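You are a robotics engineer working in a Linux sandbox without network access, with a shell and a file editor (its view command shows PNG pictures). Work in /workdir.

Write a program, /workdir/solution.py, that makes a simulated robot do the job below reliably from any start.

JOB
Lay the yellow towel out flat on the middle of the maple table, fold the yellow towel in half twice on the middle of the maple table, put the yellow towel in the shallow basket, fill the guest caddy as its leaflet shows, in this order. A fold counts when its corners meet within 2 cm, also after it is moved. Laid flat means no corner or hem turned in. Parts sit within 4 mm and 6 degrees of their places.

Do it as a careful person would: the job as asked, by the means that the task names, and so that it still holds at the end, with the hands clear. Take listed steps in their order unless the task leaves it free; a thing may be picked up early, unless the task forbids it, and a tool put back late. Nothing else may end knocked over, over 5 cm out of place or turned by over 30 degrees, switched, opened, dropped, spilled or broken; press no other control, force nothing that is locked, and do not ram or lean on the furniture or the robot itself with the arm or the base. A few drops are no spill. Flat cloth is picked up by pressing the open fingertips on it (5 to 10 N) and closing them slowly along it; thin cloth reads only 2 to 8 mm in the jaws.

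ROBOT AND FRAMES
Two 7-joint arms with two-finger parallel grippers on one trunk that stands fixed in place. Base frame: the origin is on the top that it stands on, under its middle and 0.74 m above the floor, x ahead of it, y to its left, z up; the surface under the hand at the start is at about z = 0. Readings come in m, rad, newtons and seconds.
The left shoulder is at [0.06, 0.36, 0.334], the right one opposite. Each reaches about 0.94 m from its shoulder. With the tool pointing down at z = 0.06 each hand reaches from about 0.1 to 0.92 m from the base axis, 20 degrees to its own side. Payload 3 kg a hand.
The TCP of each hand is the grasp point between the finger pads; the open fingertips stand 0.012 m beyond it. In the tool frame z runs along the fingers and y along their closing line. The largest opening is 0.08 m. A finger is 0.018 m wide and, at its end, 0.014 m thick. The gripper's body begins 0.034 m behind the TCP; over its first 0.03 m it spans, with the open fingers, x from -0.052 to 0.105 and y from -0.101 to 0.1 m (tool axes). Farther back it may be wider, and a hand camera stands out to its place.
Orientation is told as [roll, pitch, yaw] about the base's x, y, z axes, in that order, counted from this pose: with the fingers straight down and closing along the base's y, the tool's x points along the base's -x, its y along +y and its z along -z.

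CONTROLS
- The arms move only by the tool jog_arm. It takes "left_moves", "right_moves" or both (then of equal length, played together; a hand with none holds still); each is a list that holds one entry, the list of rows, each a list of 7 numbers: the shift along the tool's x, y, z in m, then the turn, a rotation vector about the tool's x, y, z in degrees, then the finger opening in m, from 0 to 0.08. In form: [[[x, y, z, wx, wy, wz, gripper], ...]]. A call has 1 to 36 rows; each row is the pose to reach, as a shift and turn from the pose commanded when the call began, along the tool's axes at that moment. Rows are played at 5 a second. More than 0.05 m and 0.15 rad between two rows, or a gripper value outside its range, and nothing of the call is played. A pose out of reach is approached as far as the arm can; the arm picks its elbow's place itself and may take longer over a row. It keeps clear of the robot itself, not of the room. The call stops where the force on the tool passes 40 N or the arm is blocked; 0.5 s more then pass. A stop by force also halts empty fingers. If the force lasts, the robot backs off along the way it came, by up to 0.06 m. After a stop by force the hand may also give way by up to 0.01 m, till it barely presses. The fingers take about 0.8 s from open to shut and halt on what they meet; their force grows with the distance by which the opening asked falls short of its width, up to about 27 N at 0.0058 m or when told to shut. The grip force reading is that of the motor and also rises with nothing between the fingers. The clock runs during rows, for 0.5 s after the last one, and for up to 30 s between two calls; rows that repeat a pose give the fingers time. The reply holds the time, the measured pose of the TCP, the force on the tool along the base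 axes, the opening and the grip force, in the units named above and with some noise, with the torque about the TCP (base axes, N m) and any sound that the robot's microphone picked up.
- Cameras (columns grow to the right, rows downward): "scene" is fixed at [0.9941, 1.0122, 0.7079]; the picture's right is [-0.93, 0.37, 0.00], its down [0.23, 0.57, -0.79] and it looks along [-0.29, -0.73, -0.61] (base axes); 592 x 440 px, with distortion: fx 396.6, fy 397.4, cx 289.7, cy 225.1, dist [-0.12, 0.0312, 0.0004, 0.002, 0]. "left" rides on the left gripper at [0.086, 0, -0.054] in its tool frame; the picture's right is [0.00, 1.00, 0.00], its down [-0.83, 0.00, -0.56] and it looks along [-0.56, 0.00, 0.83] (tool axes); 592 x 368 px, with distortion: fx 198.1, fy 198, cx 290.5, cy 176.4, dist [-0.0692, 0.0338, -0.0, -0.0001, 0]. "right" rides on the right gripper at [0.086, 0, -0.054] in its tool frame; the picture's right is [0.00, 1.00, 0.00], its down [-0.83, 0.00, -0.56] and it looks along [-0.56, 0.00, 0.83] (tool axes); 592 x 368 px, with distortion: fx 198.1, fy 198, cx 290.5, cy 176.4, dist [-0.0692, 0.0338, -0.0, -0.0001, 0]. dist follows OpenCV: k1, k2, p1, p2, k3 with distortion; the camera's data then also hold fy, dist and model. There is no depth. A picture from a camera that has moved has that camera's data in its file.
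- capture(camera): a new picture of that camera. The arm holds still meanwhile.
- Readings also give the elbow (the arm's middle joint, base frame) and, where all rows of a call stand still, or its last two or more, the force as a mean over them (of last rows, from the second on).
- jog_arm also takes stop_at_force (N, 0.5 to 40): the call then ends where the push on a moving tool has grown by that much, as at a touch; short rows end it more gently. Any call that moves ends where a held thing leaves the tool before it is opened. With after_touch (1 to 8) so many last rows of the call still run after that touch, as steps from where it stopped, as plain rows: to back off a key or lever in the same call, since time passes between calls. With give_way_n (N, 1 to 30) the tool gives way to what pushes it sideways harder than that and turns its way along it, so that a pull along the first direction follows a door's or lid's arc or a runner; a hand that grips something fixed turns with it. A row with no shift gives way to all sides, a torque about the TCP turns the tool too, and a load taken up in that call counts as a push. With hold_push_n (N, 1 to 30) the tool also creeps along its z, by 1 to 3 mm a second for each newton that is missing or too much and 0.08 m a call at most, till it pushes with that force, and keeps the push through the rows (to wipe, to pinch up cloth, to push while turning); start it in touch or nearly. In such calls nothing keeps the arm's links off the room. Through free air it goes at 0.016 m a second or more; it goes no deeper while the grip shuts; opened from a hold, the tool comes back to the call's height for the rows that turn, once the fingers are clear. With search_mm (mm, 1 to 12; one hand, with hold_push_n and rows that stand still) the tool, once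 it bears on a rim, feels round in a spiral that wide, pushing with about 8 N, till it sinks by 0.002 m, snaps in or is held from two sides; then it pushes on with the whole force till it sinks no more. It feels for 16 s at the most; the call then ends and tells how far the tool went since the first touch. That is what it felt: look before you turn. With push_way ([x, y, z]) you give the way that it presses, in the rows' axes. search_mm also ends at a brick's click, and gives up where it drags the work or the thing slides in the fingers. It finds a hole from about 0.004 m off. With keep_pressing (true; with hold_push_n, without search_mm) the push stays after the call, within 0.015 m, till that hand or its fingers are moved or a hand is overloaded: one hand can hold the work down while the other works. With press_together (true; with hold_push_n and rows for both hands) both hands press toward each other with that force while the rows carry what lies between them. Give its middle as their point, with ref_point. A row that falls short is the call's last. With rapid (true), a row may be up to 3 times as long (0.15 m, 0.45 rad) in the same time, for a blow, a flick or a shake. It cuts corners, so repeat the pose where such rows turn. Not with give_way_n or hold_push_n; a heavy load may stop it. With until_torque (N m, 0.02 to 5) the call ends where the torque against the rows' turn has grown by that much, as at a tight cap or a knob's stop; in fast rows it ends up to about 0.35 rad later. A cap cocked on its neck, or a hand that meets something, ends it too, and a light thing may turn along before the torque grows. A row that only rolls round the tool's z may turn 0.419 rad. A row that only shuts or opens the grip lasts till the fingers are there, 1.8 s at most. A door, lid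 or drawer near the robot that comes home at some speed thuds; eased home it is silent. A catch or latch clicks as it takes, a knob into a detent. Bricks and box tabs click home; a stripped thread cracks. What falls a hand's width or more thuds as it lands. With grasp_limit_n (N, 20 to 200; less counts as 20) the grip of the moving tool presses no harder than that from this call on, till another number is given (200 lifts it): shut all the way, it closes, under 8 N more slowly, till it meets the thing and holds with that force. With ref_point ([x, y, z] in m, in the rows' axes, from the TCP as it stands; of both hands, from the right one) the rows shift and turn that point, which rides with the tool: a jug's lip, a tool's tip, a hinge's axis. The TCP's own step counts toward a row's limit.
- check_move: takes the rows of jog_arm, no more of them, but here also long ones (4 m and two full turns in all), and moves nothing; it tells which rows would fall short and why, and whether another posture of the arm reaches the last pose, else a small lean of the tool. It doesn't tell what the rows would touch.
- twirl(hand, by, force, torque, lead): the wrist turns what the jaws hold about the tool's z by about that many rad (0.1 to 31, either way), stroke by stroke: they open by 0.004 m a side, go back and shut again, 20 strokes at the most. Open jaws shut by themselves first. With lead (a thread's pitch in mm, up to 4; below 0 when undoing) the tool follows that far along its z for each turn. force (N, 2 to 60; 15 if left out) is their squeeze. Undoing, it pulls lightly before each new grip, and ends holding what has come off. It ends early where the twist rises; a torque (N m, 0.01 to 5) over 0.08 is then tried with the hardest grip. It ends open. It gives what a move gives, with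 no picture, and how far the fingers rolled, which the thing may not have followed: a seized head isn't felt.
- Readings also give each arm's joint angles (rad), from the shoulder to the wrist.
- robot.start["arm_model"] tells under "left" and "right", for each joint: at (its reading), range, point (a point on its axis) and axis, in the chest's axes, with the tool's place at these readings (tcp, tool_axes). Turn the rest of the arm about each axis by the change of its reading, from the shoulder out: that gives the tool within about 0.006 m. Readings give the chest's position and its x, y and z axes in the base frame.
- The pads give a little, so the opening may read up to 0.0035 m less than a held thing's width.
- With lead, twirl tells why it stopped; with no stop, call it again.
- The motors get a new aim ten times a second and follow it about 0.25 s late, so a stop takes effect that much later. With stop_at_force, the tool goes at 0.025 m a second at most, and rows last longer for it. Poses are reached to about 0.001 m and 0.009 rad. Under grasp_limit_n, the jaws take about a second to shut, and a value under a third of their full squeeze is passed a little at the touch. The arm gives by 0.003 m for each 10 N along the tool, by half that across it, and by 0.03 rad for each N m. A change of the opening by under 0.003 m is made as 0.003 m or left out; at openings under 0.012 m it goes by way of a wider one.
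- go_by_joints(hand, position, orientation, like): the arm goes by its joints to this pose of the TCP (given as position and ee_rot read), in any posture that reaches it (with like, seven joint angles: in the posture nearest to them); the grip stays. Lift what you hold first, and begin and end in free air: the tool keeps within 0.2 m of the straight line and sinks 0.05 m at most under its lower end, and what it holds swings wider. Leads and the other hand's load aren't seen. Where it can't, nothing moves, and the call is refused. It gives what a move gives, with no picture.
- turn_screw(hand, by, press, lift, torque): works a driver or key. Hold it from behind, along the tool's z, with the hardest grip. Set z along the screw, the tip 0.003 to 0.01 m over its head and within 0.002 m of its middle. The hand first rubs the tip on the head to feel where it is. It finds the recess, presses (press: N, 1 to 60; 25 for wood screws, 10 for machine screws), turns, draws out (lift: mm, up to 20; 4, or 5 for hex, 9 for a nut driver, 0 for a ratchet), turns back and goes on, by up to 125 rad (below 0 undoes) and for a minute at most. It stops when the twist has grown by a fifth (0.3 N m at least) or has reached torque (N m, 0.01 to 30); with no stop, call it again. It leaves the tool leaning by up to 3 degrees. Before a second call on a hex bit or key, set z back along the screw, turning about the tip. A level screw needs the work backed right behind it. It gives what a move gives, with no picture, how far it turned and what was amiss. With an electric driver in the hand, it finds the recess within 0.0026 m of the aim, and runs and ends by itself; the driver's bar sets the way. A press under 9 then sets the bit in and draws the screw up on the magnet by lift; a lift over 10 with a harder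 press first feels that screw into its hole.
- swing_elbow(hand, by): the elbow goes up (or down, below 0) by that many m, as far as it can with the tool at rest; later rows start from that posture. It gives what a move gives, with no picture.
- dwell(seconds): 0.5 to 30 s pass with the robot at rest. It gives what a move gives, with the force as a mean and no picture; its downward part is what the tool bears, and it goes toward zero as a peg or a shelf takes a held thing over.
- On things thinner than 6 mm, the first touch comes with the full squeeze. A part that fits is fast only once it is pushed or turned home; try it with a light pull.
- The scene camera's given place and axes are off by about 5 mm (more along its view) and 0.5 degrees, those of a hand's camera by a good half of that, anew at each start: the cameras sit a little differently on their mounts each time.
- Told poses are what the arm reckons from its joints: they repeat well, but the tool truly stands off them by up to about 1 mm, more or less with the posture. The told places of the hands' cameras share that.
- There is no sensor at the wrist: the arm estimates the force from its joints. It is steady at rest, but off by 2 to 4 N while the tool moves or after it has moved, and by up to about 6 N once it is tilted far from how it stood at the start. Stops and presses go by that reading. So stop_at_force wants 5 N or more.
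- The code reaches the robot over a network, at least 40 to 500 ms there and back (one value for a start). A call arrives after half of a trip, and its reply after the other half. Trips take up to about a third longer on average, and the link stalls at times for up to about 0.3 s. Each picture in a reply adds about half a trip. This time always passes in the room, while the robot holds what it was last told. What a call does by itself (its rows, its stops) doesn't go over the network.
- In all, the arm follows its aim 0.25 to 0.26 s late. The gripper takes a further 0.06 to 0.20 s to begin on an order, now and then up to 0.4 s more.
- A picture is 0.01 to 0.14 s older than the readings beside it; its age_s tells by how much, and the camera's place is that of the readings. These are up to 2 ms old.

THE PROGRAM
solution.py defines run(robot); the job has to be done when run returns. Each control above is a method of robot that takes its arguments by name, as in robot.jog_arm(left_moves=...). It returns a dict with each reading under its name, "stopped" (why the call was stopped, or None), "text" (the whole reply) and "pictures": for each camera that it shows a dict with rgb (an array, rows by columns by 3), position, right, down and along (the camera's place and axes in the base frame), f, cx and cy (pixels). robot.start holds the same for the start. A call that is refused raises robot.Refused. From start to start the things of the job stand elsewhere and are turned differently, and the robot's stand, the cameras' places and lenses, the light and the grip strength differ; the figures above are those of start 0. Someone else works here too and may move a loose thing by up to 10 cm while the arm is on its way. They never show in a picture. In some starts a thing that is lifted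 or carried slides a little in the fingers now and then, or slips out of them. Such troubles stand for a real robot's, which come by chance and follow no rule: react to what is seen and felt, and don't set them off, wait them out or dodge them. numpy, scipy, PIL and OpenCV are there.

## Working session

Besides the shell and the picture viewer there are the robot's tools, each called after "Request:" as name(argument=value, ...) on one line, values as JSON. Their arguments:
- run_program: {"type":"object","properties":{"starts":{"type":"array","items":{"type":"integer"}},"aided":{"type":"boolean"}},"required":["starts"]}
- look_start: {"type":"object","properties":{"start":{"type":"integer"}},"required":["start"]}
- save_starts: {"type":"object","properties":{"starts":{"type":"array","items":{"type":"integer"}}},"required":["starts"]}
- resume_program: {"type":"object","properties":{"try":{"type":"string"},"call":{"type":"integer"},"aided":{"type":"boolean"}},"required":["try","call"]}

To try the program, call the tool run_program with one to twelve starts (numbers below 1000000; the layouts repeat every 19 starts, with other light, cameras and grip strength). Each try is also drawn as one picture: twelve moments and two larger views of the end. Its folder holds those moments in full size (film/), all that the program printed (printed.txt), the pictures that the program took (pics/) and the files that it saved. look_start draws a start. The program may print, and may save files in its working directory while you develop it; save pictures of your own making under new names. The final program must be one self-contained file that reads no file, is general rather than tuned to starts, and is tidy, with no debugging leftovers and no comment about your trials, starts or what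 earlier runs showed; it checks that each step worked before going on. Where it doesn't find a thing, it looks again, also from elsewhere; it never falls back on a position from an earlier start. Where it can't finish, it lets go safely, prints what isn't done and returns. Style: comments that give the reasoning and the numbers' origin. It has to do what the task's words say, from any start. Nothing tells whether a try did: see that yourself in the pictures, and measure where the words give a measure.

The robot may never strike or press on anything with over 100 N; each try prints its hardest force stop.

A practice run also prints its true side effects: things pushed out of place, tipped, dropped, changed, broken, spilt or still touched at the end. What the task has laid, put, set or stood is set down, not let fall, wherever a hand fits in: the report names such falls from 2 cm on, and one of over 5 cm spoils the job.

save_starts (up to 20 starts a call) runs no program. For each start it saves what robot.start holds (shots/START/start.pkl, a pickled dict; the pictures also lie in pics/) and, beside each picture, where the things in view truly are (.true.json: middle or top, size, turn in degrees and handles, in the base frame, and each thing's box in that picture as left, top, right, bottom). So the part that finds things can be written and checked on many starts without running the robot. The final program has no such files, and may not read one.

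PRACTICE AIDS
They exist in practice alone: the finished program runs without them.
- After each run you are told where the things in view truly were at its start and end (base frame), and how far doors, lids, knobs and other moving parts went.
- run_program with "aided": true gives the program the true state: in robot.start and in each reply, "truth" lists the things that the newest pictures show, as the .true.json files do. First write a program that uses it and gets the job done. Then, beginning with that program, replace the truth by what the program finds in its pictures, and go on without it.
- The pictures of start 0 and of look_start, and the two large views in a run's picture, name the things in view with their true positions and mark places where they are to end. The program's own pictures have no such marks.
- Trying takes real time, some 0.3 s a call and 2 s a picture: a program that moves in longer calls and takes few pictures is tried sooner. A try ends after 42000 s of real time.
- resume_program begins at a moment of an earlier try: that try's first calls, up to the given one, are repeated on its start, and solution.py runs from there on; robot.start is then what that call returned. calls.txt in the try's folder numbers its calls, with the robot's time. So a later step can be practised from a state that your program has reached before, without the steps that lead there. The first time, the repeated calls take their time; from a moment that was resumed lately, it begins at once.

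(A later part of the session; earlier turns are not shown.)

Request:
run_program(starts=[500,501,502,503,504,505,506,507,508,509,510,511], aided=true)

```text
start 500: the program ran to its end; ended at 1004 s after 513 calls; force stops 0; side effects: towel basket was pushed out of place; fingertip towel is still touched; picture: runs/059_start500/film.png
truly, at the start (base frame, m): yellow towel middle [0.537, 0.079, 0.022], its own corners [[0.521, 0.018, 0.003], [0.447, 0.137, 0.004], [0.51, 0.142, 0.041], [0.593, -0.015, 0.003]], 29% lying open; middle of the maple table top [0.46, 0.08, 0.0], turned 90.0 degrees; towel basket top [0.529, 0.389, 0.008], turned 107.0 degrees; bamboo guest caddy middle [0.64, -0.317, 0.008], turned -95.0 degrees; mini shampoo middle [0.408, -0.192, 0.043], turned 90.0 degrees; mini lotion middle [0.408, -0.348, 0.043], turned 90.0 degrees; mini body wash middle [0.408, -0.242, 0.043], turned 90.0 degrees; votive candle middle [0.408, -0.295, 0.025], turned 90.0 degrees; round guest dish middle [0.478, -0.206, 0.015], turned 90.0 degrees; guest cup middle [0.478, -0.336, 0.039], turned 90.0 degrees; round guest soap middle [0.48, -0.273, 0.015], turned 90.0 degrees; shallow basket middle [0.529, 0.389, 0.023], turned 107.0 degrees; gray toiletry tray middle [0.445, -0.27, 0.007], turned 90.0 degrees; red t-shirt middle [0.347, -0.561, 0.036], its own corners (two of the hem, then the upper outer ends) [[0.426, -0.557, 0.005], [0.354, -0.565, 0.005], [0.298, -0.463, 0.005], [0.402, -0.638, 0.005]], the middle of its top edge [0.263, -0.538, 0.009], 20% lying open
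truly, at the end (base frame, m): yellow towel middle [0.65, 0.102, 0.008], its own corners [[0.724, 0.328, 0.003], [0.498, 0.029, 0.003], [0.71, -0.133, 0.008], [0.504, 0.172, 0.008]], 60% lying open; middle of the maple table top [0.46, 0.08, 0.0], turned 90.0 degrees; bamboo guest caddy middle [0.64, -0.317, 0.008], turned -95.0 degrees; mini shampoo middle [0.408, -0.192, 0.043], turned 90.0 degrees; mini lotion middle [0.408, -0.348, 0.043], turned 90.0 degrees; mini body wash middle [0.408, -0.242, 0.043], turned 90.0 degrees; votive candle middle [0.408, -0.295, 0.025], turned 90.0 degrees; round guest dish middle [0.478, -0.206, 0.015], turned 90.0 degrees; guest cup middle [0.478, -0.336, 0.039], turned 90.0 degrees; round guest soap middle [0.48, -0.273, 0.015], turned 90.0 degrees; gray toiletry tray middle [0.445, -0.27, 0.007], turned 90.0 degrees; shallow basket middle [0.281, 0.421, 0.023], turned 179.0 degrees
Trouble: the towel's corners do not meet.
Trouble: the towel's corners do not meet.
Trouble: the towel's corners do not meet.
Trouble: the towel's corners do not meet.
Trouble: stopped in row 3 (left hand): the held thing left the tool; the commanded pose is now the measured one.
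Trouble: the towel's corners do not meet.
Trouble: the towel's corners do not meet.
Trouble: the towel's corners do not meet.
Trouble: no corner of the towel was caught.
TIME UP

start 501: the program ran to its end; ended at 1001 s after 427 calls; force stops 0; side effects: towel basket was pushed out of place; fingertip towel is still touched; picture: runs/059_start501/film.png
truly, at the start (base frame, m): yellow towel middle [0.537, 0.179, 0.022], its own corners [[0.521, 0.118, 0.003], [0.447, 0.237, 0.004], [0.51, 0.242, 0.041], [0.593, 0.085, 0.003]], 29% lying open; middle of the maple table top [0.46, 0.18, 0.0], turned 90.0 degrees; towel basket top [0.478, 0.44, 0.008], turned 95.0 degrees; bamboo guest caddy middle [0.606, -0.073, 0.008], turned 88.0 degrees; mini shampoo middle [0.408, -0.092, 0.043], turned 90.0 degrees; mini lotion middle [0.408, -0.248, 0.043], turned 90.0 degrees; mini body wash middle [0.408, -0.142, 0.043], turned 90.0 degrees; votive candle middle [0.408, -0.195, 0.025], turned 90.0 degrees; round guest dish middle [0.478, -0.106, 0.015], turned 90.0 degrees; guest cup middle [0.478, -0.236, 0.039], turned 90.0 degrees; round guest soap middle [0.48, -0.173, 0.015], turned 90.0 degrees; shallow basket middle [0.478, 0.44, 0.023], turned 95.0 degrees; gray toiletry tray middle [0.445, -0.17, 0.007], turned 90.0 degrees
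truly, at the end (base frame, m): yellow towel middle [0.614, 0.29, 0.039], its own corners [[0.573, 0.401, 0.003], [0.647, 0.056, 0.009], [0.471, 0.206, 0.084], [0.632, 0.493, 0.068]], 58% lying open; middle of the maple table top [0.46, 0.18, 0.0], turned 90.0 degrees; bamboo guest caddy middle [0.606, -0.073, 0.008], turned 88.0 degrees; mini shampoo middle [0.408, -0.092, 0.043], turned 90.0 degrees; mini lotion middle [0.408, -0.248, 0.043], turned 90.0 degrees; mini body wash middle [0.408, -0.142, 0.043], turned 90.0 degrees; votive candle middle [0.408, -0.195, 0.025], turned 90.0 degrees; round guest dish middle [0.478, -0.106, 0.015], turned 90.0 degrees; guest cup middle [0.478, -0.236, 0.039], turned 90.0 degrees; round guest soap middle [0.48, -0.173, 0.015], turned 90.0 degrees; shallow basket middle [0.281, 0.455, 0.023], turned 2.0 degrees; small towel tub middle [0.377, 0.74, 0.023], turned 80.0 degrees; gray toiletry tray middle [0.445, -0.17, 0.007], turned 90.0 degrees; guest caddy leaflet middle [0.207, -0.089, 0.133], turned 90.0 degrees
Trouble: a pinch came up empty.
Trouble: stopped in row 3 (right hand): the held thing left the tool; the commanded pose is now the measured one.
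Trouble: a pinch came up empty.
Trouble: stopped in row 3 (left hand): the held thing left the tool; the commanded pose is now the measured one.
Trouble: the towel does not hang from the hand.
Trouble: a pinch came up empty.
Trouble: stopped in row 5 (left hand): the held thing left the tool; the commanded pose is now the measured one.
Trouble: a pinch came up empty.
Trouble: a pinch came up empty.
TIME UP

start 502: the program ran to its end; ended at 1007 s after 467 calls; force stops 0; side effects: towel basket was pushed out of place; fingertip towel is still touched; picture: runs/059_start502/film.png
truly, at the start (base frame, m): yellow towel middle [0.537, 0.179, 0.022], its own corners [[0.521, 0.118, 0.003], [0.447, 0.237, 0.004], [0.508, 0.241, 0.041], [0.594, 0.086, 0.003]], 29% lying open; middle of the maple table top [0.46, 0.18, 0.0], turned 90.0 degrees; towel basket top [0.499, 0.412, 0.008], turned 100.0 degrees; bamboo guest caddy middle [0.655, -0.199, 0.008], turned -104.0 degrees; mini shampoo middle [0.421, -0.107, 0.043], turned 82.0 degrees; mini lotion middle [0.4, -0.261, 0.043], turned 82.0 degrees; mini body wash middle [0.414, -0.156, 0.043], turned 82.0 degrees; votive candle middle [0.407, -0.209, 0.025], turned 82.0 degrees; round guest dish middle [0.488, -0.13, 0.015], turned 82.0 degrees; guest cup middle [0.471, -0.259, 0.039], turned 82.0 degrees; round guest soap middle [0.481, -0.196, 0.015], turned 82.0 degrees; gray toiletry tray middle [0.447, -0.189, 0.007], turned 82.0 degrees; shallow basket middle [0.499, 0.412, 0.023], turned 100.0 degrees
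truly, at the end (base frame, m): yellow towel middle [0.56, 0.297, 0.015], its own corners [[0.645, 0.332, 0.009], [0.547, 0.28, 0.003], [0.537, 0.111, 0.013], [0.544, 0.164, 0.013]], 34% lying open; middle of the maple table top [0.46, 0.18, 0.0], turned 90.0 degrees; towel basket top [0.281, 0.45, 0.008], turned 2.0 degrees; bamboo guest caddy middle [0.655, -0.199, 0.008], turned -104.0 degrees; mini shampoo middle [0.421, -0.107, 0.043], turned 82.0 degrees; mini lotion middle [0.4, -0.261, 0.043], turned 82.0 degrees; mini body wash middle [0.414, -0.156, 0.043], turned 82.0 degrees; votive candle middle [0.407, -0.209, 0.025], turned 82.0 degrees; round guest dish middle [0.488, -0.13, 0.015], turned 82.0 degrees; guest cup middle [0.471, -0.259, 0.039], turned 82.0 degrees; round guest soap middle [0.481, -0.196, 0.015], turned 82.0 degrees; gray toiletry tray middle [0.447, -0.189, 0.007], turned 82.0 degrees; red t-shirt middle [0.347, -0.461, 0.036], its own corners (two of the hem, then the upper outer ends) [[0.426, -0.457, 0.005], [0.354, -0.465, 0.005], [0.298, -0.363, 0.005], [0.402, -0.538, 0.005]], the middle of its top edge [0.263, -0.438, 0.009], 20% lying open; guest caddy leaflet middle [0.211, -0.046, 0.133], turned 97.0 degrees; small wash tub middle [0.35, -0.452, 0.023], turned 90.0 degrees; shallow basket middle [0.281, 0.45, 0.023], turned 2.0 degrees
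Trouble: a pinch came up empty.
Trouble: a pinch came up empty.
Trouble: stopped in row 3 (left hand): the held thing left the tool; the commanded pose is now the measured one.
Trouble: the towel's corners do not meet.
Trouble: the towel's corners do not meet.
Trouble: the towel's corners do not meet.
Trouble: the towel's corners do not meet.
Trouble: a pinch came up empty.
TIME UP

start 503: the program ran to its end; ended at 1001 s after 529 calls; force stops 0; side effects: fingertip towel is still touched; picture: runs/059_start503/film.png
truly, at the start (base frame, m): yellow towel middle [0.537, 0.329, 0.022], its own corners [[0.521, 0.268, 0.003], [0.447, 0.387, 0.004], [0.51, 0.392, 0.041], [0.593, 0.235, 0.003]], 29% lying open; middle of the maple table top [0.46, 0.33, 0.0], turned 90.0 degrees; towel basket top [0.531, 0.569, 0.008], turned 88.0 degrees; bamboo guest caddy middle [0.631, -0.008, 0.008], turned 100.0 degrees; mini shampoo middle [0.405, 0.054, 0.043], turned 95.0 degrees; mini lotion middle [0.418, -0.101, 0.043], turned 95.0 degrees; mini body wash middle [0.409, 0.005, 0.043], turned 95.0 degrees; votive candle middle [0.414, -0.048, 0.025], turned 95.0 degrees; round guest dish middle [0.476, 0.047, 0.015], turned 95.0 degrees; guest cup middle [0.487, -0.083, 0.039], turned 95.0 degrees; round guest soap middle [0.484, -0.02, 0.015], turned 95.0 degrees; shallow basket middle [0.531, 0.569, 0.023], turned 88.0 degrees; gray toiletry tray middle [0.448, -0.02, 0.007], turned 95.0 degrees
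truly, at the end (base frame, m): yellow towel middle [0.528, 0.561, 0.02], its own corners [[0.457, 0.629, 0.011], [0.427, 0.636, 0.011], [0.44, 0.634, 0.019], [0.453, 0.625, 0.031]], 27% lying open; middle of the maple table top [0.46, 0.33, 0.0], turned 90.0 degrees; towel basket top [0.53, 0.564, 0.008], turned 89.0 degrees; bamboo guest caddy middle [0.631, -0.059, 0.008], turned 100.0 degrees; mini shampoo middle [0.405, 0.054, 0.043], turned 95.0 degrees; mini lotion middle [0.418, -0.101, 0.043], turned 95.0 degrees; mini body wash middle [0.409, 0.005, 0.043], turned 95.0 degrees; votive candle middle [0.414, -0.048, 0.025], turned 95.0 degrees; round guest dish middle [0.476, 0.047, 0.015], turned 95.0 degrees; guest cup middle [0.487, -0.083, 0.039], turned 95.0 degrees; round guest soap middle [0.484, -0.02, 0.015], turned 95.0 degrees; shallow basket middle [0.53, 0.564, 0.023], turned 89.0 degrees; gray toiletry tray middle [0.448, -0.02, 0.007], turned 95.0 degrees; small towel tub middle [0.343, 0.902, 0.023], turned 111.0 degrees; red t-shirt middle [0.347, -0.311, 0.036], its own corners (two of the hem, then the upper outer ends) [[0.426, -0.307, 0.005], [0.354, -0.315, 0.005], [0.298, -0.213, 0.005], [0.402, -0.388, 0.005]], the middle of its top edge [0.263, -0.288, 0.009], 20% lying open; small wash tub middle [0.35, -0.302, 0.023], turned 90.0 degrees
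Trouble: a pinch came up empty.
Trouble: stopped in row 3 (left hand): the held thing left the tool; the commanded pose is now the measured one.
Trouble: no tip of the towel is within reach.
Trouble: no tip of the towel is within reach.
Trouble: no tip of the towel is within reach.
Trouble: no tip of the towel is within reach.
Trouble: no tip of the towel is within reach.
Trouble: the towel slid out of the fingers.
Trouble: the towel slid out of the fingers.
Trouble: stopped in row 6 (left hand): the held thing left the tool; the commanded pose is now the measured one.
Trouble: stopped in row 3 (left hand): the held thing left the tool; the commanded pose is now the measured one.
TIME UP

start 504: the program ran to its end; ended at 1003 s after 430 calls; force stops 0; side effects: towel basket was pushed out of place; picture: runs/059_start504/film.png
truly, at the start (base frame, m): yellow towel middle [0.537, 0.279, 0.022], its own corners [[0.521, 0.218, 0.003], [0.447, 0.337, 0.004], [0.51, 0.342, 0.041], [0.593, 0.185, 0.003]], 29% lying open; middle of the maple table top [0.46, 0.28, 0.0], turned 90.0 degrees; towel basket top [0.548, 0.574, 0.008], turned 87.0 degrees; bamboo guest caddy middle [0.648, -0.005, 0.008], turned -79.0 degrees; mini shampoo middle [0.437, -0.004, 0.043], turned 78.0 degrees; mini lotion middle [0.406, -0.156, 0.043], turned 78.0 degrees; mini body wash middle [0.427, -0.053, 0.043], turned 78.0 degrees; votive candle middle [0.417, -0.105, 0.025], turned 78.0 degrees; round guest dish middle [0.503, -0.031, 0.015], turned 78.0 degrees; guest cup middle [0.477, -0.159, 0.039], turned 78.0 degrees; round guest soap middle [0.492, -0.097, 0.015], turned 78.0 degrees; shallow basket middle [0.548, 0.574, 0.023], turned 87.0 degrees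; gray toiletry tray middle [0.458, -0.087, 0.007], turned 78.0 degrees; guest caddy leaflet middle [0.226, 0.007, 0.133], turned 93.0 degrees
truly, at the end (base frame, m): yellow towel middle [0.635, 0.304, 0.005], its own corners [[0.512, 0.096, 0.003], [0.512, 0.513, 0.003], [0.679, 0.487, 0.009], [0.73, 0.1, 0.024]], 84% lying open; middle of the maple table top [0.46, 0.28, 0.0], turned 90.0 degrees; towel basket top [0.235, 0.604, 0.008], turned 179.0 degrees; bamboo guest caddy middle [0.648, -0.058, 0.008], turned -80.0 degrees; mini shampoo middle [0.437, -0.004, 0.043], turned 78.0 degrees; mini lotion middle [0.406, -0.156, 0.043], turned 78.0 degrees; mini body wash middle [0.427, -0.053, 0.043], turned 78.0 degrees; votive candle middle [0.417, -0.105, 0.025], turned 78.0 degrees; round guest dish middle [0.503, -0.031, 0.015], turned 78.0 degrees; guest cup middle [0.477, -0.159, 0.039], turned 78.0 degrees; round guest soap middle [0.492, -0.097, 0.015], turned 78.0 degrees; gray toiletry tray middle [0.458, -0.087, 0.007], turned 78.0 degrees; red t-shirt middle [0.347, -0.361, 0.036], its own corners (two of the hem, then the upper outer ends) [[0.426, -0.357, 0.005], [0.354, -0.365, 0.005], [0.298, -0.263, 0.005], [0.402, -0.438, 0.005]], the middle of its top edge [0.263, -0.338, 0.009], 20% lying open; small wash tub middle [0.35, -0.352, 0.023], turned 90.0 degrees; guest caddy leaflet middle [0.226, 0.007, 0.133], turned 93.0 degrees
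Trouble: the towel's corners do not meet.
Trouble: the towel's corners do not meet.
Trouble: the towel's corners do not meet.
Trouble: the towel's corners do not meet.
Trouble: stopped in row 3 (left hand): the held thing left the tool; the commanded pose is now the measured one.
Trouble: a pinch came up empty.
TIME UP

start 505: the program ran to its end; ended at 721 s after 437 calls; force stops 0; side effects: none; picture: runs/059_start505/film.png
truly, at the start (base frame, m): yellow towel middle [0.537, 0.279, 0.022], its own corners [[0.521, 0.218, 0.003], [0.447, 0.337, 0.004], [0.51, 0.342, 0.041], [0.593, 0.185, 0.003]], 29% lying open; middle of the maple table top [0.46, 0.28, 0.0], turned 90.0 degrees; towel basket top [0.489, 0.637, 0.008], turned 93.0 degrees; bamboo guest caddy middle [0.644, -0.125, 0.008], turned 87.0 degrees; mini shampoo middle [0.403, -0.013, 0.043], turned 95.0 degrees; mini lotion middle [0.418, -0.168, 0.043], turned 95.0 degrees; mini body wash middle [0.408, -0.062, 0.043], turned 95.0 degrees; votive candle middle [0.413, -0.115, 0.025], turned 95.0 degrees; round guest dish middle [0.474, -0.02, 0.015], turned 95.0 degrees; guest cup middle [0.486, -0.149, 0.039], turned 95.0 degrees; round guest soap middle [0.482, -0.086, 0.015], turned 95.0 degrees; shallow basket middle [0.489, 0.637, 0.023], turned 93.0 degrees; gray toiletry tray middle [0.447, -0.087, 0.007], turned 95.0 degrees; guest caddy leaflet middle [0.215, 0.01, 0.133], turned 98.0 degrees; red t-shirt middle [0.347, -0.361, 0.036], its own corners (two of the hem, then the upper outer ends) [[0.426, -0.357, 0.005], [0.354, -0.365, 0.005], [0.298, -0.263, 0.005], [0.402, -0.438, 0.005]], the middle of its top edge [0.263, -0.338, 0.009], 20% lying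 open
truly, at the end (base frame, m): yellow towel middle [0.458, 0.647, 0.022], its own corners [[0.362, 0.701, 0.011], [0.364, 0.708, 0.016], [0.376, 0.719, 0.023], [0.37, 0.7, 0.028]], 26% lying open; middle of the maple table top [0.46, 0.28, 0.0], turned 90.0 degrees; towel basket top [0.486, 0.637, 0.008], turned 91.0 degrees; bamboo guest caddy middle [0.639, -0.124, 0.008], turned 87.0 degrees; mini shampoo middle [0.603, -0.198, 0.044], turned 95.0 degrees; mini lotion middle [0.607, -0.106, 0.044], turned 95.0 degrees; mini body wash middle [0.606, -0.151, 0.044], turned 96.0 degrees; votive candle middle [0.611, -0.053, 0.026], turned 96.0 degrees; round guest dish middle [0.664, -0.173, 0.016], turned 96.0 degrees; guest cup middle [0.669, -0.089, 0.04], turned 96.0 degrees; round guest soap middle [0.663, -0.172, 0.03], turned 56.0 degrees; red t-shirt middle [0.347, -0.361, 0.036], its own corners (two of the hem, then the upper outer ends) [[0.426, -0.357, 0.005], [0.354, -0.365, 0.005], [0.298, -0.263, 0.005], [0.402, -0.438, 0.005]], the middle of its top edge [0.263, -0.338, 0.009], 20% lying open; shallow basket middle [0.486, 0.637, 0.023], turned 91.0 degrees; small wash tub middle [0.35, -0.352, 0.023], turned 90.0 degrees
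Trouble: stopped in row 3 (right hand): the held thing left the tool; the commanded pose is now the measured one.
Trouble: the body wash did not go down into its seat.
Trouble: the dish did not go down into its seat.
Done: the towel lies folded in the basket and the caddy is filled.

start 506: the program ran to its end; ended at 440 s after 304 calls; force stops 0; side effects: none; picture: runs/059_start506/film.png
truly, at the start (base frame, m): yellow towel middle [0.537, 0.179, 0.022], its own corners [[0.521, 0.118, 0.003], [0.447, 0.237, 0.004], [0.51, 0.242, 0.041], [0.593, 0.085, 0.003]], 29% lying open; middle of the maple table top [0.46, 0.18, 0.0], turned 90.0 degrees; towel basket top [0.524, 0.508, 0.008], turned 95.0 degrees; bamboo guest caddy middle [0.611, -0.205, 0.008], turned -86.0 degrees; mini shampoo middle [0.402, -0.098, 0.043], turned 90.0 degrees; mini lotion middle [0.4, -0.254, 0.043], turned 90.0 degrees; mini body wash middle [0.401, -0.148, 0.043], turned 90.0 degrees; votive candle middle [0.401, -0.201, 0.025], turned 90.0 degrees; round guest dish middle [0.471, -0.113, 0.015], turned 90.0 degrees; guest cup middle [0.47, -0.243, 0.039], turned 90.0 degrees; round guest soap middle [0.473, -0.18, 0.015], turned 90.0 degrees; gray toiletry tray middle [0.438, -0.176, 0.007], turned 90.0 degrees; shallow basket middle [0.524, 0.508, 0.023], turned 95.0 degrees; guest caddy leaflet middle [0.22, -0.04, 0.133], turned 91.0 degrees; red t-shirt middle [0.347, -0.461, 0.036], its own corners (two of the hem, then the upper outer ends) [[0.426, -0.457, 0.005], [0.354, -0.465, 0.005], [0.298, -0.363, 0.005], [0.402, -0.538, 0.005]], the middle of its top edge [0.263, -0.438, 0.009], 20% lying open; small wash tub middle [0.35, -0.452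, 0.023], turned 90.0 degrees
truly, at the end (base frame, m): yellow towel middle [0.586, 0.164, 0.023], its own corners [[0.565, 0.14, 0.014], [0.608, 0.127, 0.003], [0.609, 0.029, 0.003], [0.557, 0.11, 0.031]], 26% lying open; middle of the maple table top [0.46, 0.18, 0.0], turned 90.0 degrees; towel basket top [0.524, 0.504, 0.008], turned 95.0 degrees; bamboo guest caddy middle [0.611, -0.205, 0.008], turned -86.0 degrees; mini shampoo middle [0.402, -0.098, 0.043], turned 90.0 degrees; mini lotion middle [0.4, -0.254, 0.043], turned 90.0 degrees; mini body wash middle [0.401, -0.148, 0.043], turned 90.0 degrees; votive candle middle [0.401, -0.201, 0.025], turned 90.0 degrees; round guest dish middle [0.471, -0.113, 0.015], turned 90.0 degrees; guest cup middle [0.47, -0.243, 0.039], turned 90.0 degrees; round guest soap middle [0.473, -0.18, 0.015], turned 90.0 degrees; red t-shirt middle [0.347, -0.461, 0.036], its own corners (two of the hem, then the upper outer ends) [[0.426, -0.457, 0.005], [0.354, -0.465, 0.005], [0.298, -0.363, 0.005], [0.402, -0.538, 0.005]], the middle of its top edge [0.263, -0.438, 0.009], 20% lying open; shallow basket middle [0.524, 0.504, 0.023], turned 95.0 degrees; small wash tub middle [0.35, -0.452, 0.023], turned 90.0 degrees; small towel tub middle [0.416, 0.805, 0.023], turned 91.0 degrees
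here; nothing moved.
Trouble: go_by_joints was refused: it found no way there; nothing moved.
Trouble: go_by_joints was refused: it found no way there; nothing moved.
Trouble: go_by_joints was refused: it found no way there; nothing moved.
Trouble: go_by_joints was refused: it found no way there; nothing moved.
Trouble: go_by_joints was refused: it found no way there; nothing moved.
Trouble: go_by_joints was refused: it found no way there; nothing moved.
Trouble: go_by_joints was refused: it found no way there; nothing moved.
Trouble: the towel would not lie flat.
Trouble: go_by_joints was refused: it found no way there; nothing moved.
Trouble: go_by_joints was refused: it found no way there; nothing moved.
Trouble: go_by_joints was refused: it found no way there; nothing moved.
Trouble: go_by_joints was refused: it found no way there; nothing moved.
Trouble: go_by_joints was refused: it found no way there; nothing moved.
Trouble: go_by_joints was refused: it found no way there; nothing moved.
Trouble: go_by_joints was refused: it found no way there; nothing moved.
Trouble: go_by_joints was refused: it found no way there; nothing moved.
Trouble: go_by_joints was refused: it found no way there; nothing moved.
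Trouble: go_by_joints was refused: it found no way there; nothing moved.
Trouble: go_by_joints was refused: it found no way there; nothing moved.
Trouble: go_by_joints was refused: it found no way there; nothing moved.
Trouble: go_by_joints was refused: it found no way there; nothing moved.
Trouble: go_by_joints was refused: it found no way there; nothing moved.
Trouble: go_by_joints was refused: it found no way there; nothing moved.
Trouble: go_by_joints was refused: it found no way there; nothing moved.
Trouble: go_by_joints was refused: it found no way there; nothing moved.
Trouble: go_by_joints was refused: it found no way there; nothing moved.
Trouble: go_by_joints was refused: it found no way there; nothing moved.
Trouble: go_by_joints was refused: it found no way there; nothing moved.
Trouble: go_by_joints was refused: it found no way there; nothing moved.
Trouble: go_by_joints was refused: it found no way there; nothing moved.
Trouble: go_by_joints was refused: it found no way there; nothing moved.
Trouble: go_by_joints was refused: it found no way there; nothing moved.
Trouble: the towel would not lie flat.
Giving up, as the towel would not lie flat.  Not done: lay the towel out flat; fold it twice; put it in the basket; fill the guest caddy.

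start 507: the program ran to its end; ended at 1004 s after 470 calls; force stops 0; side effects: towel basket was pushed out of place; fingertip towel is still touched; picture: runs/059_start507/film.png
truly, at the start (base frame, m): yellow towel middle [0.537, 0.179, 0.022], its own corners [[0.521, 0.118, 0.003], [0.447, 0.237, 0.004], [0.51, 0.242, 0.041], [0.593, 0.085, 0.003]], 29% lying open; middle of the maple table top [0.46, 0.18, 0.0], turned 90.0 degrees; towel basket top [0.546, 0.413, 0.008], turned 87.0 degrees; bamboo guest caddy middle [0.634, -0.148, 0.008], turned 111.0 degrees; mini shampoo middle [0.408, -0.092, 0.043], turned 90.0 degrees; mini lotion middle [0.408, -0.248, 0.043], turned 90.0 degrees; mini body wash middle [0.408, -0.142, 0.043], turned 90.0 degrees; votive candle middle [0.408, -0.195, 0.025], turned 90.0 degrees; round guest dish middle [0.478, -0.106, 0.015], turned 90.0 degrees; guest cup middle [0.478, -0.236, 0.039], turned 90.0 degrees; round guest soap middle [0.48, -0.173, 0.015], turned 90.0 degrees; shallow basket middle [0.546, 0.413, 0.023], turned 87.0 degrees; gray toiletry tray middle [0.445, -0.17, 0.007], turned 90.0 degrees; red t-shirt middle [0.347, -0.461, 0.036], its own corners (two of the hem, then the upper outer ends) [[0.426, -0.457, 0.005], [0.354, -0.465, 0.005], [0.298, -0.363, 0.005], [0.402, -0.538, 0.005]], the middle of its top edge [0.263, -0.438, 0.009], 20% lying open
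truly, at the end (base frame, m): yellow towel middle [0.541, -0.004, 0.361], its own corners [[0.584, -0.073, 0.232], [0.578, 0.057, 0.568], [0.532, 0.035, 0.32], [0.525, 0.001, 0.133]], 13% lying open; middle of the maple table top [0.46, 0.18, 0.0], turned 90.0 degrees; towel basket top [0.279, 0.451, 0.008], turned 2.0 degrees; bamboo guest caddy middle [0.634, -0.148, 0.008], turned 111.0 degrees; mini shampoo middle [0.408, -0.092, 0.043], turned 90.0 degrees; mini lotion middle [0.408, -0.248, 0.043], turned 90.0 degrees; mini body wash middle [0.408, -0.142, 0.043], turned 90.0 degrees; votive candle middle [0.408, -0.195, 0.025], turned 90.0 degrees; round guest dish middle [0.478, -0.106, 0.015], turned 90.0 degrees; guest cup middle [0.478, -0.236, 0.039], turned 90.0 degrees; round guest soap middle [0.48, -0.173, 0.015], turned 90.0 degrees; gray toiletry tray middle [0.445, -0.17, 0.007], turned 90.0 degrees; red t-shirt middle [0.347, -0.461, 0.036], its own corners (two of the hem, then the upper outer ends) [[0.426, -0.457, 0.005], [0.354, -0.465, 0.005], [0.298, -0.363, 0.005], [0.402, -0.538, 0.005]], the middle of its top edge [0.263, -0.438, 0.009], 20% lying open; small wash tub middle [0.35, -0.452, 0.023], turned 90.0 degrees; guest caddy leaflet middle [0.202, -0.05, 0.133], turned 89.0 degrees
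Trouble: the towel's corners do not meet.
Trouble: the towel's corners do not meet.
Trouble: the towel's corners do not meet.
Trouble: a pinch came up empty.
Trouble: a pinch came up empty.
Trouble: the towel's corners do not meet.
Trouble: the towel's corners do not meet.
Trouble: the towel's corners do not meet.
Trouble: the towel's corners do not meet.
TIME UP

start 508: the program ran to its end; ended at 1002 s after 486 calls; force stops 0; side effects: none; picture: runs/059_start508/film.png
truly, at the start (base frame, m): yellow towel middle [0.537, 0.279, 0.022], its own corners [[0.521, 0.218, 0.003], [0.447, 0.337, 0.004], [0.51, 0.342, 0.041], [0.593, 0.185, 0.003]], 29% lying open; middle of the maple table top [0.46, 0.28, 0.0], turned 90.0 degrees; towel basket top [0.479, 0.561, 0.008], turned 94.0 degrees; bamboo guest caddy middle [0.636, -0.047, 0.008], turned 105.0 degrees; mini shampoo middle [0.41, -0.015, 0.043], turned 93.0 degrees; mini lotion middle [0.419, -0.171, 0.043], turned 93.0 degrees; mini body wash middle [0.413, -0.065, 0.043], turned 93.0 degrees; votive candle middle [0.416, -0.118, 0.025], turned 93.0 degrees; round guest dish middle [0.481, -0.025, 0.015], turned 93.0 degrees; guest cup middle [0.488, -0.155, 0.039], turned 93.0 degrees; round guest soap middle [0.486, -0.092, 0.015], turned 93.0 degrees; gray toiletry tray middle [0.451, -0.091, 0.007], turned 93.0 degrees; shallow basket middle [0.479, 0.561, 0.023], turned 94.0 degrees; guest caddy leaflet middle [0.192, 0.005, 0.133], turned 88.0 degrees
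truly, at the end (base frame, m): yellow towel middle [0.462, 0.558, 0.021], its own corners [[0.357, 0.62, 0.011], [0.387, 0.616, 0.011], [0.361, 0.609, 0.021], [0.374, 0.638, 0.016]], 28% lying open; middle of the maple table top [0.46, 0.28, 0.0], turned 90.0 degrees; towel basket top [0.469, 0.562, 0.008], turned 93.0 degrees; bamboo guest caddy middle [0.636, -0.049, 0.008], turned 105.0 degrees; mini shampoo middle [0.624, -0.13, 0.044], turned 94.0 degrees; mini lotion middle [0.6, -0.041, 0.044], turned 104.0 degrees; mini body wash middle [0.613, -0.086, 0.044], turned 94.0 degrees; votive candle middle [0.415, -0.118, 0.025], turned 94.0 degrees; round guest dish middle [0.481, -0.025, 0.015], turned 93.0 degrees; guest cup middle [0.488, -0.155, 0.039], turned 93.0 degrees; round guest soap middle [0.486, -0.092, 0.015], turned 93.0 degrees; gray toiletry tray middle [0.451, -0.091, 0.007], turned 93.0 degrees; guest caddy leaflet middle [0.192, 0.005, 0.133], turned 88.0 degrees; shallow basket middle [0.469, 0.562, 0.023], turned 93.0 degrees; red t-shirt middle [0.347, -0.361, 0.036], its own corners (two of the hem, then the upper outer ends) [[0.426, -0.357, 0.005], [0.354, -0.365, 0.005], [0.298, -0.263, 0.005], [0.402, -0.438, 0.005]], the middle of its top edge [0.263, -0.338, 0.009], 20% lying open; small wash tub middle [0.35, -0.352, 0.023], turned 90.0 degrees
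Trouble: the towel's corners do not meet.
Trouble: the towel's corners do not meet.
Trouble: the towel's corners do not meet.
Trouble: the towel's corners do not meet.
Trouble: stopped in row 3 (right hand): the held thing left the tool; the commanded pose is now the measured one.
Trouble: the candle did not go down into its seat.
TIME UP

start 509: the program ran to its end; ended at 1003 s after 505 calls; force stops 0; side effects: towel basket was pushed out of place; fingertip towel is still touched; picture: runs/059_start509/film.png
truly, at the start (base frame, m): yellow towel middle [0.537, -0.121, 0.022], its own corners [[0.521, -0.182, 0.003], [0.447, -0.063, 0.004], [0.51, -0.058, 0.041], [0.593, -0.215, 0.003]], 29% lying open; middle of the maple table top [0.46, -0.12, 0.0], turned 90.0 degrees; towel basket top [0.512, 0.164, 0.008], turned 80.0 degrees; bamboo guest caddy middle [0.65, -0.441, 0.008], turned 85.0 degrees; mini shampoo middle [0.408, -0.402, 0.043], turned 99.0 degrees; mini lotion middle [0.431, -0.556, 0.043], turned 99.0 degrees; mini body wash middle [0.415, -0.451, 0.043], turned 99.0 degrees; votive candle middle [0.423, -0.504, 0.025], turned 99.0 degrees; round guest dish middle [0.479, -0.405, 0.015], turned 99.0 degrees; guest cup middle [0.499, -0.534, 0.039], turned 99.0 degrees; round guest soap middle [0.491, -0.471, 0.015], turned 99.0 degrees; gray toiletry tray middle [0.456, -0.473, 0.007], turned 99.0 degrees; guest caddy leaflet middle [0.235, -0.405, 0.133], turned 89.0 degrees; red t-shirt middle [0.347, -0.761, 0.036], its own corners (two of the hem, then the upper outer ends) [[0.426, -0.757, 0.005], [0.354, -0.765, 0.005], [0.298, -0.663, 0.005], [0.402, -0.838, 0.005]], the middle of its top edge [0.263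, -0.738, 0.009], 20% lying open; small wash tub middle [0.35, -0.752, 0.023], turned 90.0 degrees; shallow basket middle [0.512, 0.164, 0.023], turned 80.0 degrees
truly, at the end (base frame, m): yellow towel middle [0.647, -0.082, 0.006], its own corners [[0.494, 0.038, 0.004], [0.676, -0.32, 0.003], [0.543, -0.203, 0.003], [0.722, 0.125, 0.002]], 60% lying open; middle of the maple table top [0.46, -0.12, 0.0], turned 90.0 degrees; towel basket top [0.219, 0.109, 0.008], turned 0.0 degrees; bamboo guest caddy middle [0.65, -0.441, 0.008], turned 85.0 degrees; mini shampoo middle [0.408, -0.402, 0.043], turned 99.0 degrees; mini lotion middle [0.431, -0.556, 0.043], turned 99.0 degrees; mini body wash middle [0.415, -0.451, 0.043], turned 99.0 degrees; votive candle middle [0.423, -0.504, 0.025], turned 99.0 degrees; round guest dish middle [0.479, -0.405, 0.015], turned 99.0 degrees; guest cup middle [0.499, -0.534, 0.039], turned 99.0 degrees; round guest soap middle [0.491, -0.471, 0.015], turned 99.0 degrees; gray toiletry tray middle [0.456, -0.473, 0.007], turned 99.0 degrees; guest caddy leaflet middle [0.235, -0.405, 0.133], turned 89.0 degrees
Trouble: the towel's corners do not meet.
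Trouble: the towel's corners do not meet.
Trouble: the towel's corners do not meet.
Trouble: stopped in row 3 (right hand): the held thing left the tool; the commanded pose is now the measured one.
Trouble: stopped in row 4 (right hand): the held thing left the tool; the commanded pose is now the measured one.
TIME UP

start 510: the program ran to its end; ended at 837 s after 514 calls; force stops 0; side effects: none; picture: runs/059_start510/film.png
truly, at the start (base frame, m): yellow towel middle [0.537, 0.279, 0.022], its own corners [[0.521, 0.218, 0.003], [0.447, 0.337, 0.004], [0.51, 0.342, 0.041], [0.593, 0.185, 0.003]], 29% lying open; middle of the maple table top [0.46, 0.28, 0.0], turned 90.0 degrees; towel basket top [0.525, 0.553, 0.008], turned 65.0 degrees; bamboo guest caddy middle [0.637, -0.123, 0.008], turned -179.0 degrees; mini shampoo middle [0.408, 0.008, 0.043], turned 90.0 degrees; mini lotion middle [0.408, -0.148, 0.043], turned 90.0 degrees; mini body wash middle [0.408, -0.042, 0.043], turned 90.0 degrees; votive candle middle [0.408, -0.095, 0.025], turned 90.0 degrees; round guest dish middle [0.478, -0.006, 0.015], turned 90.0 degrees; guest cup middle [0.478, -0.136, 0.039], turned 90.0 degrees; round guest soap middle [0.48, -0.073, 0.015], turned 90.0 degrees; gray toiletry tray middle [0.445, -0.07, 0.007], turned 90.0 degrees; shallow basket middle [0.525, 0.553, 0.023], turned 65.0 degrees; guest caddy leaflet middle [0.205, 0.037, 0.133], turned 93.0 degrees
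truly, at the end (base frame, m): yellow towel middle [0.522, 0.552, 0.02], its own corners [[0.461, 0.648, 0.024], [0.477, 0.665, 0.016], [0.471, 0.665, 0.011], [0.487, 0.638, 0.011]], 29% lying open; middle of the maple table top [0.46, 0.28, 0.0], turned 90.0 degrees; towel basket top [0.522, 0.553, 0.008], turned 65.0 degrees; bamboo guest caddy middle [0.633, -0.126, 0.008], turned -178.0 degrees; mini shampoo middle [0.711, -0.156, 0.044], turned 86.0 degrees; mini lotion middle [0.619, -0.158, 0.044], turned 71.0 degrees; mini body wash middle [0.665, -0.157, 0.044], turned 101.0 degrees; votive candle middle [0.565, -0.159, 0.026], turned 105.0 degrees; round guest dish middle [0.681, -0.098, 0.016], turned 51.0 degrees; guest cup middle [0.597, -0.098, 0.04], turned 90.0 degrees; round guest soap middle [0.682, -0.098, 0.03], turned 90.0 degrees; shallow basket middle [0.522, 0.553, 0.023], turned 65.0 degrees; red t-shirt middle [0.347, -0.361, 0.036], its own corners (two of the hem, then the upper outer ends) [[0.426, -0.357, 0.005], [0.354, -0.365, 0.005], [0.298, -0.263, 0.005], [0.402, -0.438, 0.005]], the middle of its top edge [0.263, -0.338, 0.009], 20% lying open; small wash tub middle [0.35, -0.352, 0.023], turned 90.0 degrees
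Trouble: stopped in row 3 (left hand): the held thing left the tool; the commanded pose is now the measured one.
Trouble: a pinch came up empty.
Trouble: the towel does not hang from the hand.
Trouble: the shampoo did not go down into its seat.
Trouble: the candle did not go down into its seat.
Trouble: the candle did not go down into its seat.
Trouble: stopped in row 4 (right hand): the held thing left the tool; the commanded pose is now the measured one.
Done: the towel lies folded in the basket and the caddy is filled.

start 511: the program ran to its end; ended at 672 s after 343 calls; force stops 0; side effects: none; picture: runs/059_start511/film.png
truly, at the start (base frame, m): yellow towel middle [0.536, 0.177, 0.024], its own corners [[0.521, 0.118, 0.003], [0.449, 0.24, 0.003], [0.503, 0.226, 0.052], [0.592, 0.084, 0.003]], 27% lying open; middle of the maple table top [0.46, 0.18, 0.0], turned 90.0 degrees; towel basket top [0.504, 0.428, 0.008], turned 61.0 degrees; bamboo guest caddy middle [0.637, -0.166, 0.008], turned 92.0 degrees; mini shampoo middle [0.422, -0.095, 0.043], turned 88.0 degrees; mini lotion middle [0.417, -0.251, 0.043], turned 88.0 degrees; mini body wash middle [0.421, -0.145, 0.043], turned 88.0 degrees; votive candle middle [0.419, -0.198, 0.025], turned 88.0 degrees; round guest dish middle [0.492, -0.111, 0.015], turned 88.0 degrees; guest cup middle [0.487, -0.241, 0.039], turned 88.0 degrees; round guest soap middle [0.491, -0.178, 0.015], turned 88.0 degrees; gray toiletry tray middle [0.457, -0.174, 0.007], turned 88.0 degrees; shallow basket middle [0.504, 0.428, 0.023], turned 61.0 degrees; red t-shirt middle [0.347, -0.461, 0.036], its own corners (two of the hem, then the upper outer ends) [[0.426, -0.457, 0.005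], [0.354, -0.465, 0.005], [0.298, -0.363, 0.005], [0.402, -0.538, 0.005]], the middle of its top edge [0.263, -0.438, 0.009], 20% lying open; small wash tub middle [0.35, -0.452, 0.023], turned 90.0 degrees; guest caddy leaflet middle [0.226, -0.044, 0.133], turned 82.0 degrees
truly, at the end (base frame, m): yellow towel middle [0.494, 0.418, 0.02], its own corners [[0.459, 0.508, 0.011], [0.436, 0.533, 0.011], [0.445, 0.532, 0.015], [0.453, 0.509, 0.035]], 28% lying open; middle of the maple table top [0.46, 0.18, 0.0], turned 90.0 degrees; towel basket top [0.502, 0.419, 0.008], turned 62.0 degrees; bamboo guest caddy middle [0.636, -0.167, 0.008], turned 92.0 degrees; mini shampoo middle [0.607, -0.244, 0.044], turned 88.0 degrees; mini lotion middle [0.604, -0.152, 0.044], turned 87.0 degrees; mini body wash middle [0.605, -0.198, 0.044], turned 88.0 degrees; votive candle middle [0.602, -0.099, 0.026], turned 88.0 degrees; round guest dish middle [0.665, -0.214, 0.016], turned -13.0 degrees; guest cup middle [0.663, -0.13, 0.04], turned 88.0 degrees; round guest soap middle [0.665, -0.214, 0.03], turned 58.0 degrees; red t-shirt middle [0.347, -0.461, 0.036], its own corners (two of the hem, then the upper outer ends) [[0.426, -0.457, 0.005], [0.354, -0.465, 0.005], [0.298, -0.363, 0.005], [0.402, -0.538, 0.005]], the middle of its top edge [0.263, -0.438, 0.009], 20% lying open; small wash tub middle [0.35, -0.452, 0.023], turned 90.0 degrees; shallow basket middle [0.502, 0.419, 0.023], turned 62.0 degrees
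Trouble: a pinch came up empty.
Done: the towel lies folded in the basket and the caddy is filled.
```

```bash
cd /workdir; python3 dev/t24.py 059 | grep -v "^\[\|^a,s" | cut -c1-120; grep -h -A3 "^check 2" runs/059*/log.txt | grep -E "pinched|lifted|laid" | sed 's/\[[^,]*,[^,]*,/[/g' | tr -d '\n' | sed 's/ pinched/\n/g' | cut -c1-100
```

```text
500 2 [25,-22] [8,20] [8 0] f17
500 2 [-18,1] [-19,4] [0 0] f8
500   4   out -11  -4   4 -15  along -29   0   0   4  gap 33 [-7  0] f14
500     B out   8   3  -3  -2  along  28  13 -13  28  gap 43 [-12   0] f18
502 2 [27,-21] [5,19] [5 0] f18
503 2 [32,-8] [-31,5] [ 3 14] f11
503   4   out   0   0   0  -5  along -29   5  -5 -30  gap 35 [-5 -6] f9
504 2 [33,-23] [6,23] [ 8 -1] f17
505 2 [-18,17] [2,12] [ 2 -5] f14
505   4   out -13  -5   5 -17  along  -3   4  -4   3  gap 22 [1 0] f11
505     B out -12  -5   5 -13  along   8   6  -6   0  gap 23 [-7  5] f13
507 2 [-28,21] [6,20] [5 0] f15
507   4   out -10 -18  18 -19  along -20   8  -8   1  gap 38 [-9  6] f22
507 2 [4,27] [0,0] [ 8 -2] f17
508 2 [33,-30] [4,30] [10  4] f20
508 2 [-26,18] [4,15] [ 0 -4] f12
508   4   out  -3  -9   9 -19  along -23   6  -6   0  gap 29 [2 1] f12
508     B out -12  -9   9 -20  along -22   8  -8   4  gap 32 [0 4] f13
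509 2 [-27,2] [26,-5] [ 2 13] f11
509   4   out  26 -40  40  38  along  40  -1   1  26  gap 83 [-6 -7] f15
509     B out -129   0   0  -2  along -69 -31  31   7  gap 163 [-26  32] f31
510 2 [-17,3] [-16,5] [0 0] f10
510   4   out -11  -2   2 -18  along -22   0   0  -3  gap 25 [-5  4] f11
510     B out -17  -1   1 -21  along -25   3  -3   3  gap 31 [5 4] f12
511 2 [-33,5] [-25,6] [ 0 11] f12
511   4   out  -5  -1   1  -7  along -30   2  -2 -28  gap 32 [-2 -7] f10
511     B out -11  -2   2 -14  along -29   4  -4 -23  gap 34 [-2 10] f9
table 5 mean out  -9  -4   4 -15 along -21   3  -3  -5 sd out   4   3   3   4 along   9   2   2  12
basket 4 mean out -13  -5   5 -17 along -17   5  -5  -4 sd out   2   3   3   4 along  15   2   2  11

 m0 [20.7,10.0,-179.6] [20.9,9.2,0.7]  lifted 0.0094 0.009  laid 0.0077 0.0092
 m0 [18.4,13.0,-178.4] [20.4,11.1,1.1]  lifted 0.0086 0.0105  laid 0.0078 0.0105
 m0 [20.3,12.2,-178.7] [21.0,9.3,1.7]  lifted 0.0116 0.0086  laid 0.0078 0.0078
 m0 [21.2,11.8,-180.6] [20.3,9.2,-0.7]  lifted 0.009 0.0091  laid 0.008 0.008
 m0 [21.0,13.3,-179.6] [20.3,10.9,0.1]  lifted 0.0126 0.0095  laid 0.0088 0.0082
 m0 [20.2,11.4,-2.4] [18.6,12.9,177.5]  lifted 0.011 0.0087  laid 0.0106 0.008
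 m0 [20.8,13.1,-179.9] [20.5,12.2,0.4]  lifted 0.0127 0.012  laid 0.0113 0.0081
 m0 [19.5,11.4,-180.2] [20.6,11.0,-0.5]  lifted 0.0074 0.0108  laid 0.007 0.0103
```

```bash
cd /workdir; python3 dev/t26.py 24 059_start503 059_start511 059_start510 059_start505; ls dev/m_*; ls runs | sed 's/_start.*//' | sort | uniq -c | tail -22 | tr '\n' ' '; cat dev/m_stow_head.txt
```

```text
dev/m_caddy.py
dev/m_fold.py
dev/m_jam.py
dev/m_room.py
dev/m_spread.py
dev/m_stow.py
dev/m_stow_head.txt
     10 038       5 039       2 040       8 041       4 042       8 043       1 044       1 045       4 046       6 047       1 048       1 049       1 050       1 051       1 052       1 053       1 054       1 055       1 056       1 057      12 058      12 059 def load_room(robot):
    r=Room.__new__(Room); r.robot=robot
    d=ROOMS[min(ROOMS,key=lambda k:abs(k-true_y(robot.link)))]
    for k,v in d.items(): setattr(r,k,Box(np.array(v[0]),v[1],np.array(v[2])) if isinstance(v,tuple) else np.array(v) if isinstance(v,list) else v)
    r.homes={'basket':r.basket_home}
    return r
ROOMS={-0.13: {'y_mid': -0.13202969925598784, 'basket': ([0.22170000000000004, 0.11420000000000001], 88.0, [0.153, 0.118]), 'basket_home': ([0.5098, 0.1605], -10.0, [0.153, 0.118]), 'edge': 0.74, 'fixed': [[0.191, 0.466], [0.191, 0.474], [0.191, 0.482], [0.191, 0.49], [0.191, 0.498], [0.191, 0.506], [0.191, 0.514], [0.191, 0.522], [0.191, 0.53], [0.191, 0.538], [0.191, 0.546], [0.191, 0.554], [0.191, 0.562], [0.191, 0.57], [0.199, 0.458], [0.199, 0.578], [0.199, 0.586], [0.199, 0.594], [0.199, 0.602], [0.199, 0.61], [0.199, 0.618], [0.207, 0.45], [0.207, 0.626], [0.215, 0.458], [0.215, 0.634], [0.223, 0.45], [0.223, 0.634], [0.231, 0.442], [0.231, 0.634], [0.239, 0.434], [0.239, 0.634], [0.247, 0.426], [0.247, 0.634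], [0.255, 0.426], [0.255, 0.634], [0.263, 0.426], [0.263, 0.634], [0.271, 0.426], [0.271, 0.634], [0.279, 0.426], [0.279, 0.634], [0.287, 0.426], [0.287, 0.634], [0.295, 0.426], [0.295, 0.634], [0.303, 0.426], [0.303, 0.634], [0.311, 0.426], [0.311, 0.634], [0.319, 0.426], [0.319, 0.634], [0.327, 0.426], [0.327, 0.634], [0.335, 0.426], [0.335, 0.634], [0.343, 0.426], [0.343, 0.634], [0.351, 0.426], [0.351, 0.634], [0.359, 0.426], [0.359, 0.634], [0.367, 0.426], [0.367, 0.634], [0.375, 0.426], [0.375, 0.634], [0.383, 0.426], [0.383, 0.634], [0.391, 0.426], [0.391, 0.634], [0.399, 0.426], [0.399, 0.634], [0.407, 0.426], [0.407, 0.634], [0.415, 0.426], [0.415, 0.634], [0.423, 0.426], [0.423, 0.634], [0.431, 0.426], [0.431, 0.634], [0.439, 0.426], [0.439, 0.634], [0.447, 0.434], [0.447, 0.626], [0.455, 0.442], [0.455, 0.45], [0.455, 0.458], [0.455, 0.466], [0.455, 0.474], [0.455, 0.482], [0.455, 0.49], [0.455, 0.498], [0.455, 0.506], [0.455, 0.514], [0.455, 0.522], [0.455, 0.53], [0.455, 0.538], [0.455, 0.546], [0.455, 0.554], [0.455, 0.562], [0.455, 0.57], [0.455, 0.578], [0.455, 0.586], [0.455, 0.594], [0.455, 0.602], [0.455, 0.61], [0.455, 0.618], [0.15, 0.36], [0.147, 0.383], [0.138, 0.405], [0.124, 0.424], [0.105, 0.438], [0.083, 0.447], [0.06, 0.45], [0.037, 0.447], [0.015, 0.438], [-0.004, 0.424], [-0.018, 0.405], [-0.027, 0.383], [-0.03, 0.36], [-0.027, 0.337], [-0.018, 0.315], [-0.004, 0.296], [0.015, 0.282], [0.037, 0.273], [0.06, 0.27], [0.083, 0.273], [0.105, 0.282], [0.124, 0.296], [0.138, 0.315], [0.147, 0.337]], 'tray': ([0.45539999999999997, -0.47200000000000003], 99.0, [0.11, 0.075]), 'caddy': ([0.6479, -0.4406], 85.0, [0.1, 0.062]), 'caddy_home': ([0.6479, -0.4406], 85.0, [0.1, 0.062])}, 0.18: {'y_mid': 0.17779984921345326, 'basket': ([0.2801, 0.4578], -88.0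, [0.153, 0.118]), 'basket_home': ([0.5016, 0.41509999999999997], 10.0, [0.153, 0.118]), 'edge': 0.74, 'fixed': [[0.192, 0.759], [0.192, 0.767], [0.192, 0.775], [0.192, 0.783], [0.2, 0.751], [0.2, 0.791], [0.2, 0.799], [0.208, 0.743], [0.208, 0.807], [0.208, 0.815], [0.216, 0.727], [0.216, 0.735], [0.216, 0.823], [0.216, 0.831], [0.224, 0.719], [0.224, 0.839], [0.224, 0.847], [0.232, 0.711], [0.232, 0.855], [0.232, 0.863], [0.232, 0.871], [0.24, 0.703], [0.24, 0.879], [0.24, 0.887], [0.248, 0.703], [0.248, 0.895], [0.256, 0.703], [0.256, 0.903], [0.264, 0.695], [0.264, 0.911], [0.272, 0.687], [0.272, 0.903], [0.28, 0.687], [0.28, 0.903], [0.288, 0.687], [0.288, 0.895], [0.296, 0.679], [0.296, 0.895], [0.304, 0.679], [0.304, 0.887], [0.312, 0.671], [0.312, 0.887], [0.32, 0.671], [0.32, 0.887], [0.328, 0.663], [0.328, 0.879], [0.336, 0.663], [0.336, 0.879], [0.344, 0.655], [0.344, 0.871], [0.352, 0.655], [0.352, 0.871], [0.36, 0.647], [0.36, 0.863], [0.368, 0.647], [0.368, 0.863], [0.376, 0.639], [0.376, 0.855], [0.384, 0.639], [0.384, 0.855], [0.392, 0.639], [0.392, 0.847], [0.4, 0.631], [0.4, 0.847], [0.408, 0.631], [0.408, 0.839], [0.416, 0.639], [0.416, 0.839], [0.424, 0.647], [0.424, 0.831], [0.432, 0.655], [0.432, 0.663], [0.432, 0.831], [0.44, 0.671], [0.44, 0.679], [0.44, 0.831], [0.448, 0.687], [0.448, 0.695], [0.448, 0.823], [0.456, 0.703], [0.456, 0.711], [0.456, 0.823], [0.464, 0.719], [0.464, 0.727], [0.464, 0.735], [0.464, 0.815], [0.472, 0.743], [0.472, 0.751], [0.472, 0.815], [0.48, 0.759], [0.48, 0.767], [0.48, 0.807], [0.488, 0.775], [0.488, 0.783], [0.488, 0.791], [0.488, 0.799], [0.15, 0.36], [0.147, 0.383], [0.138, 0.405], [0.124, 0.424], [0.105, 0.438], [0.083, 0.447], [0.06, 0.45], [0.037, 0.447], [0.015, 0.438], [-0.004, 0.424], [-0.018, 0.405], [-0.027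, 0.383], [-0.03, 0.36], [-0.027, 0.337], [-0.018, 0.315], [-0.004, 0.296], [0.015, 0.282], [0.037, 0.273], [0.06, 0.27], [0.083, 0.273], [0.105, 0.282], [0.124, 0.296], [0.138, 0.315], [0.147, 0.337]], 'tray': ([0.44720000000000004, -0.1915], 83.0, [0.11, 0.075]), 'caddy': ([0.657, -0.2016], -104.0, [0.1, 0.062]), 'caddy_home': ([0.657, -0.2016], -104.0, [0.1, 0.062])}}
```

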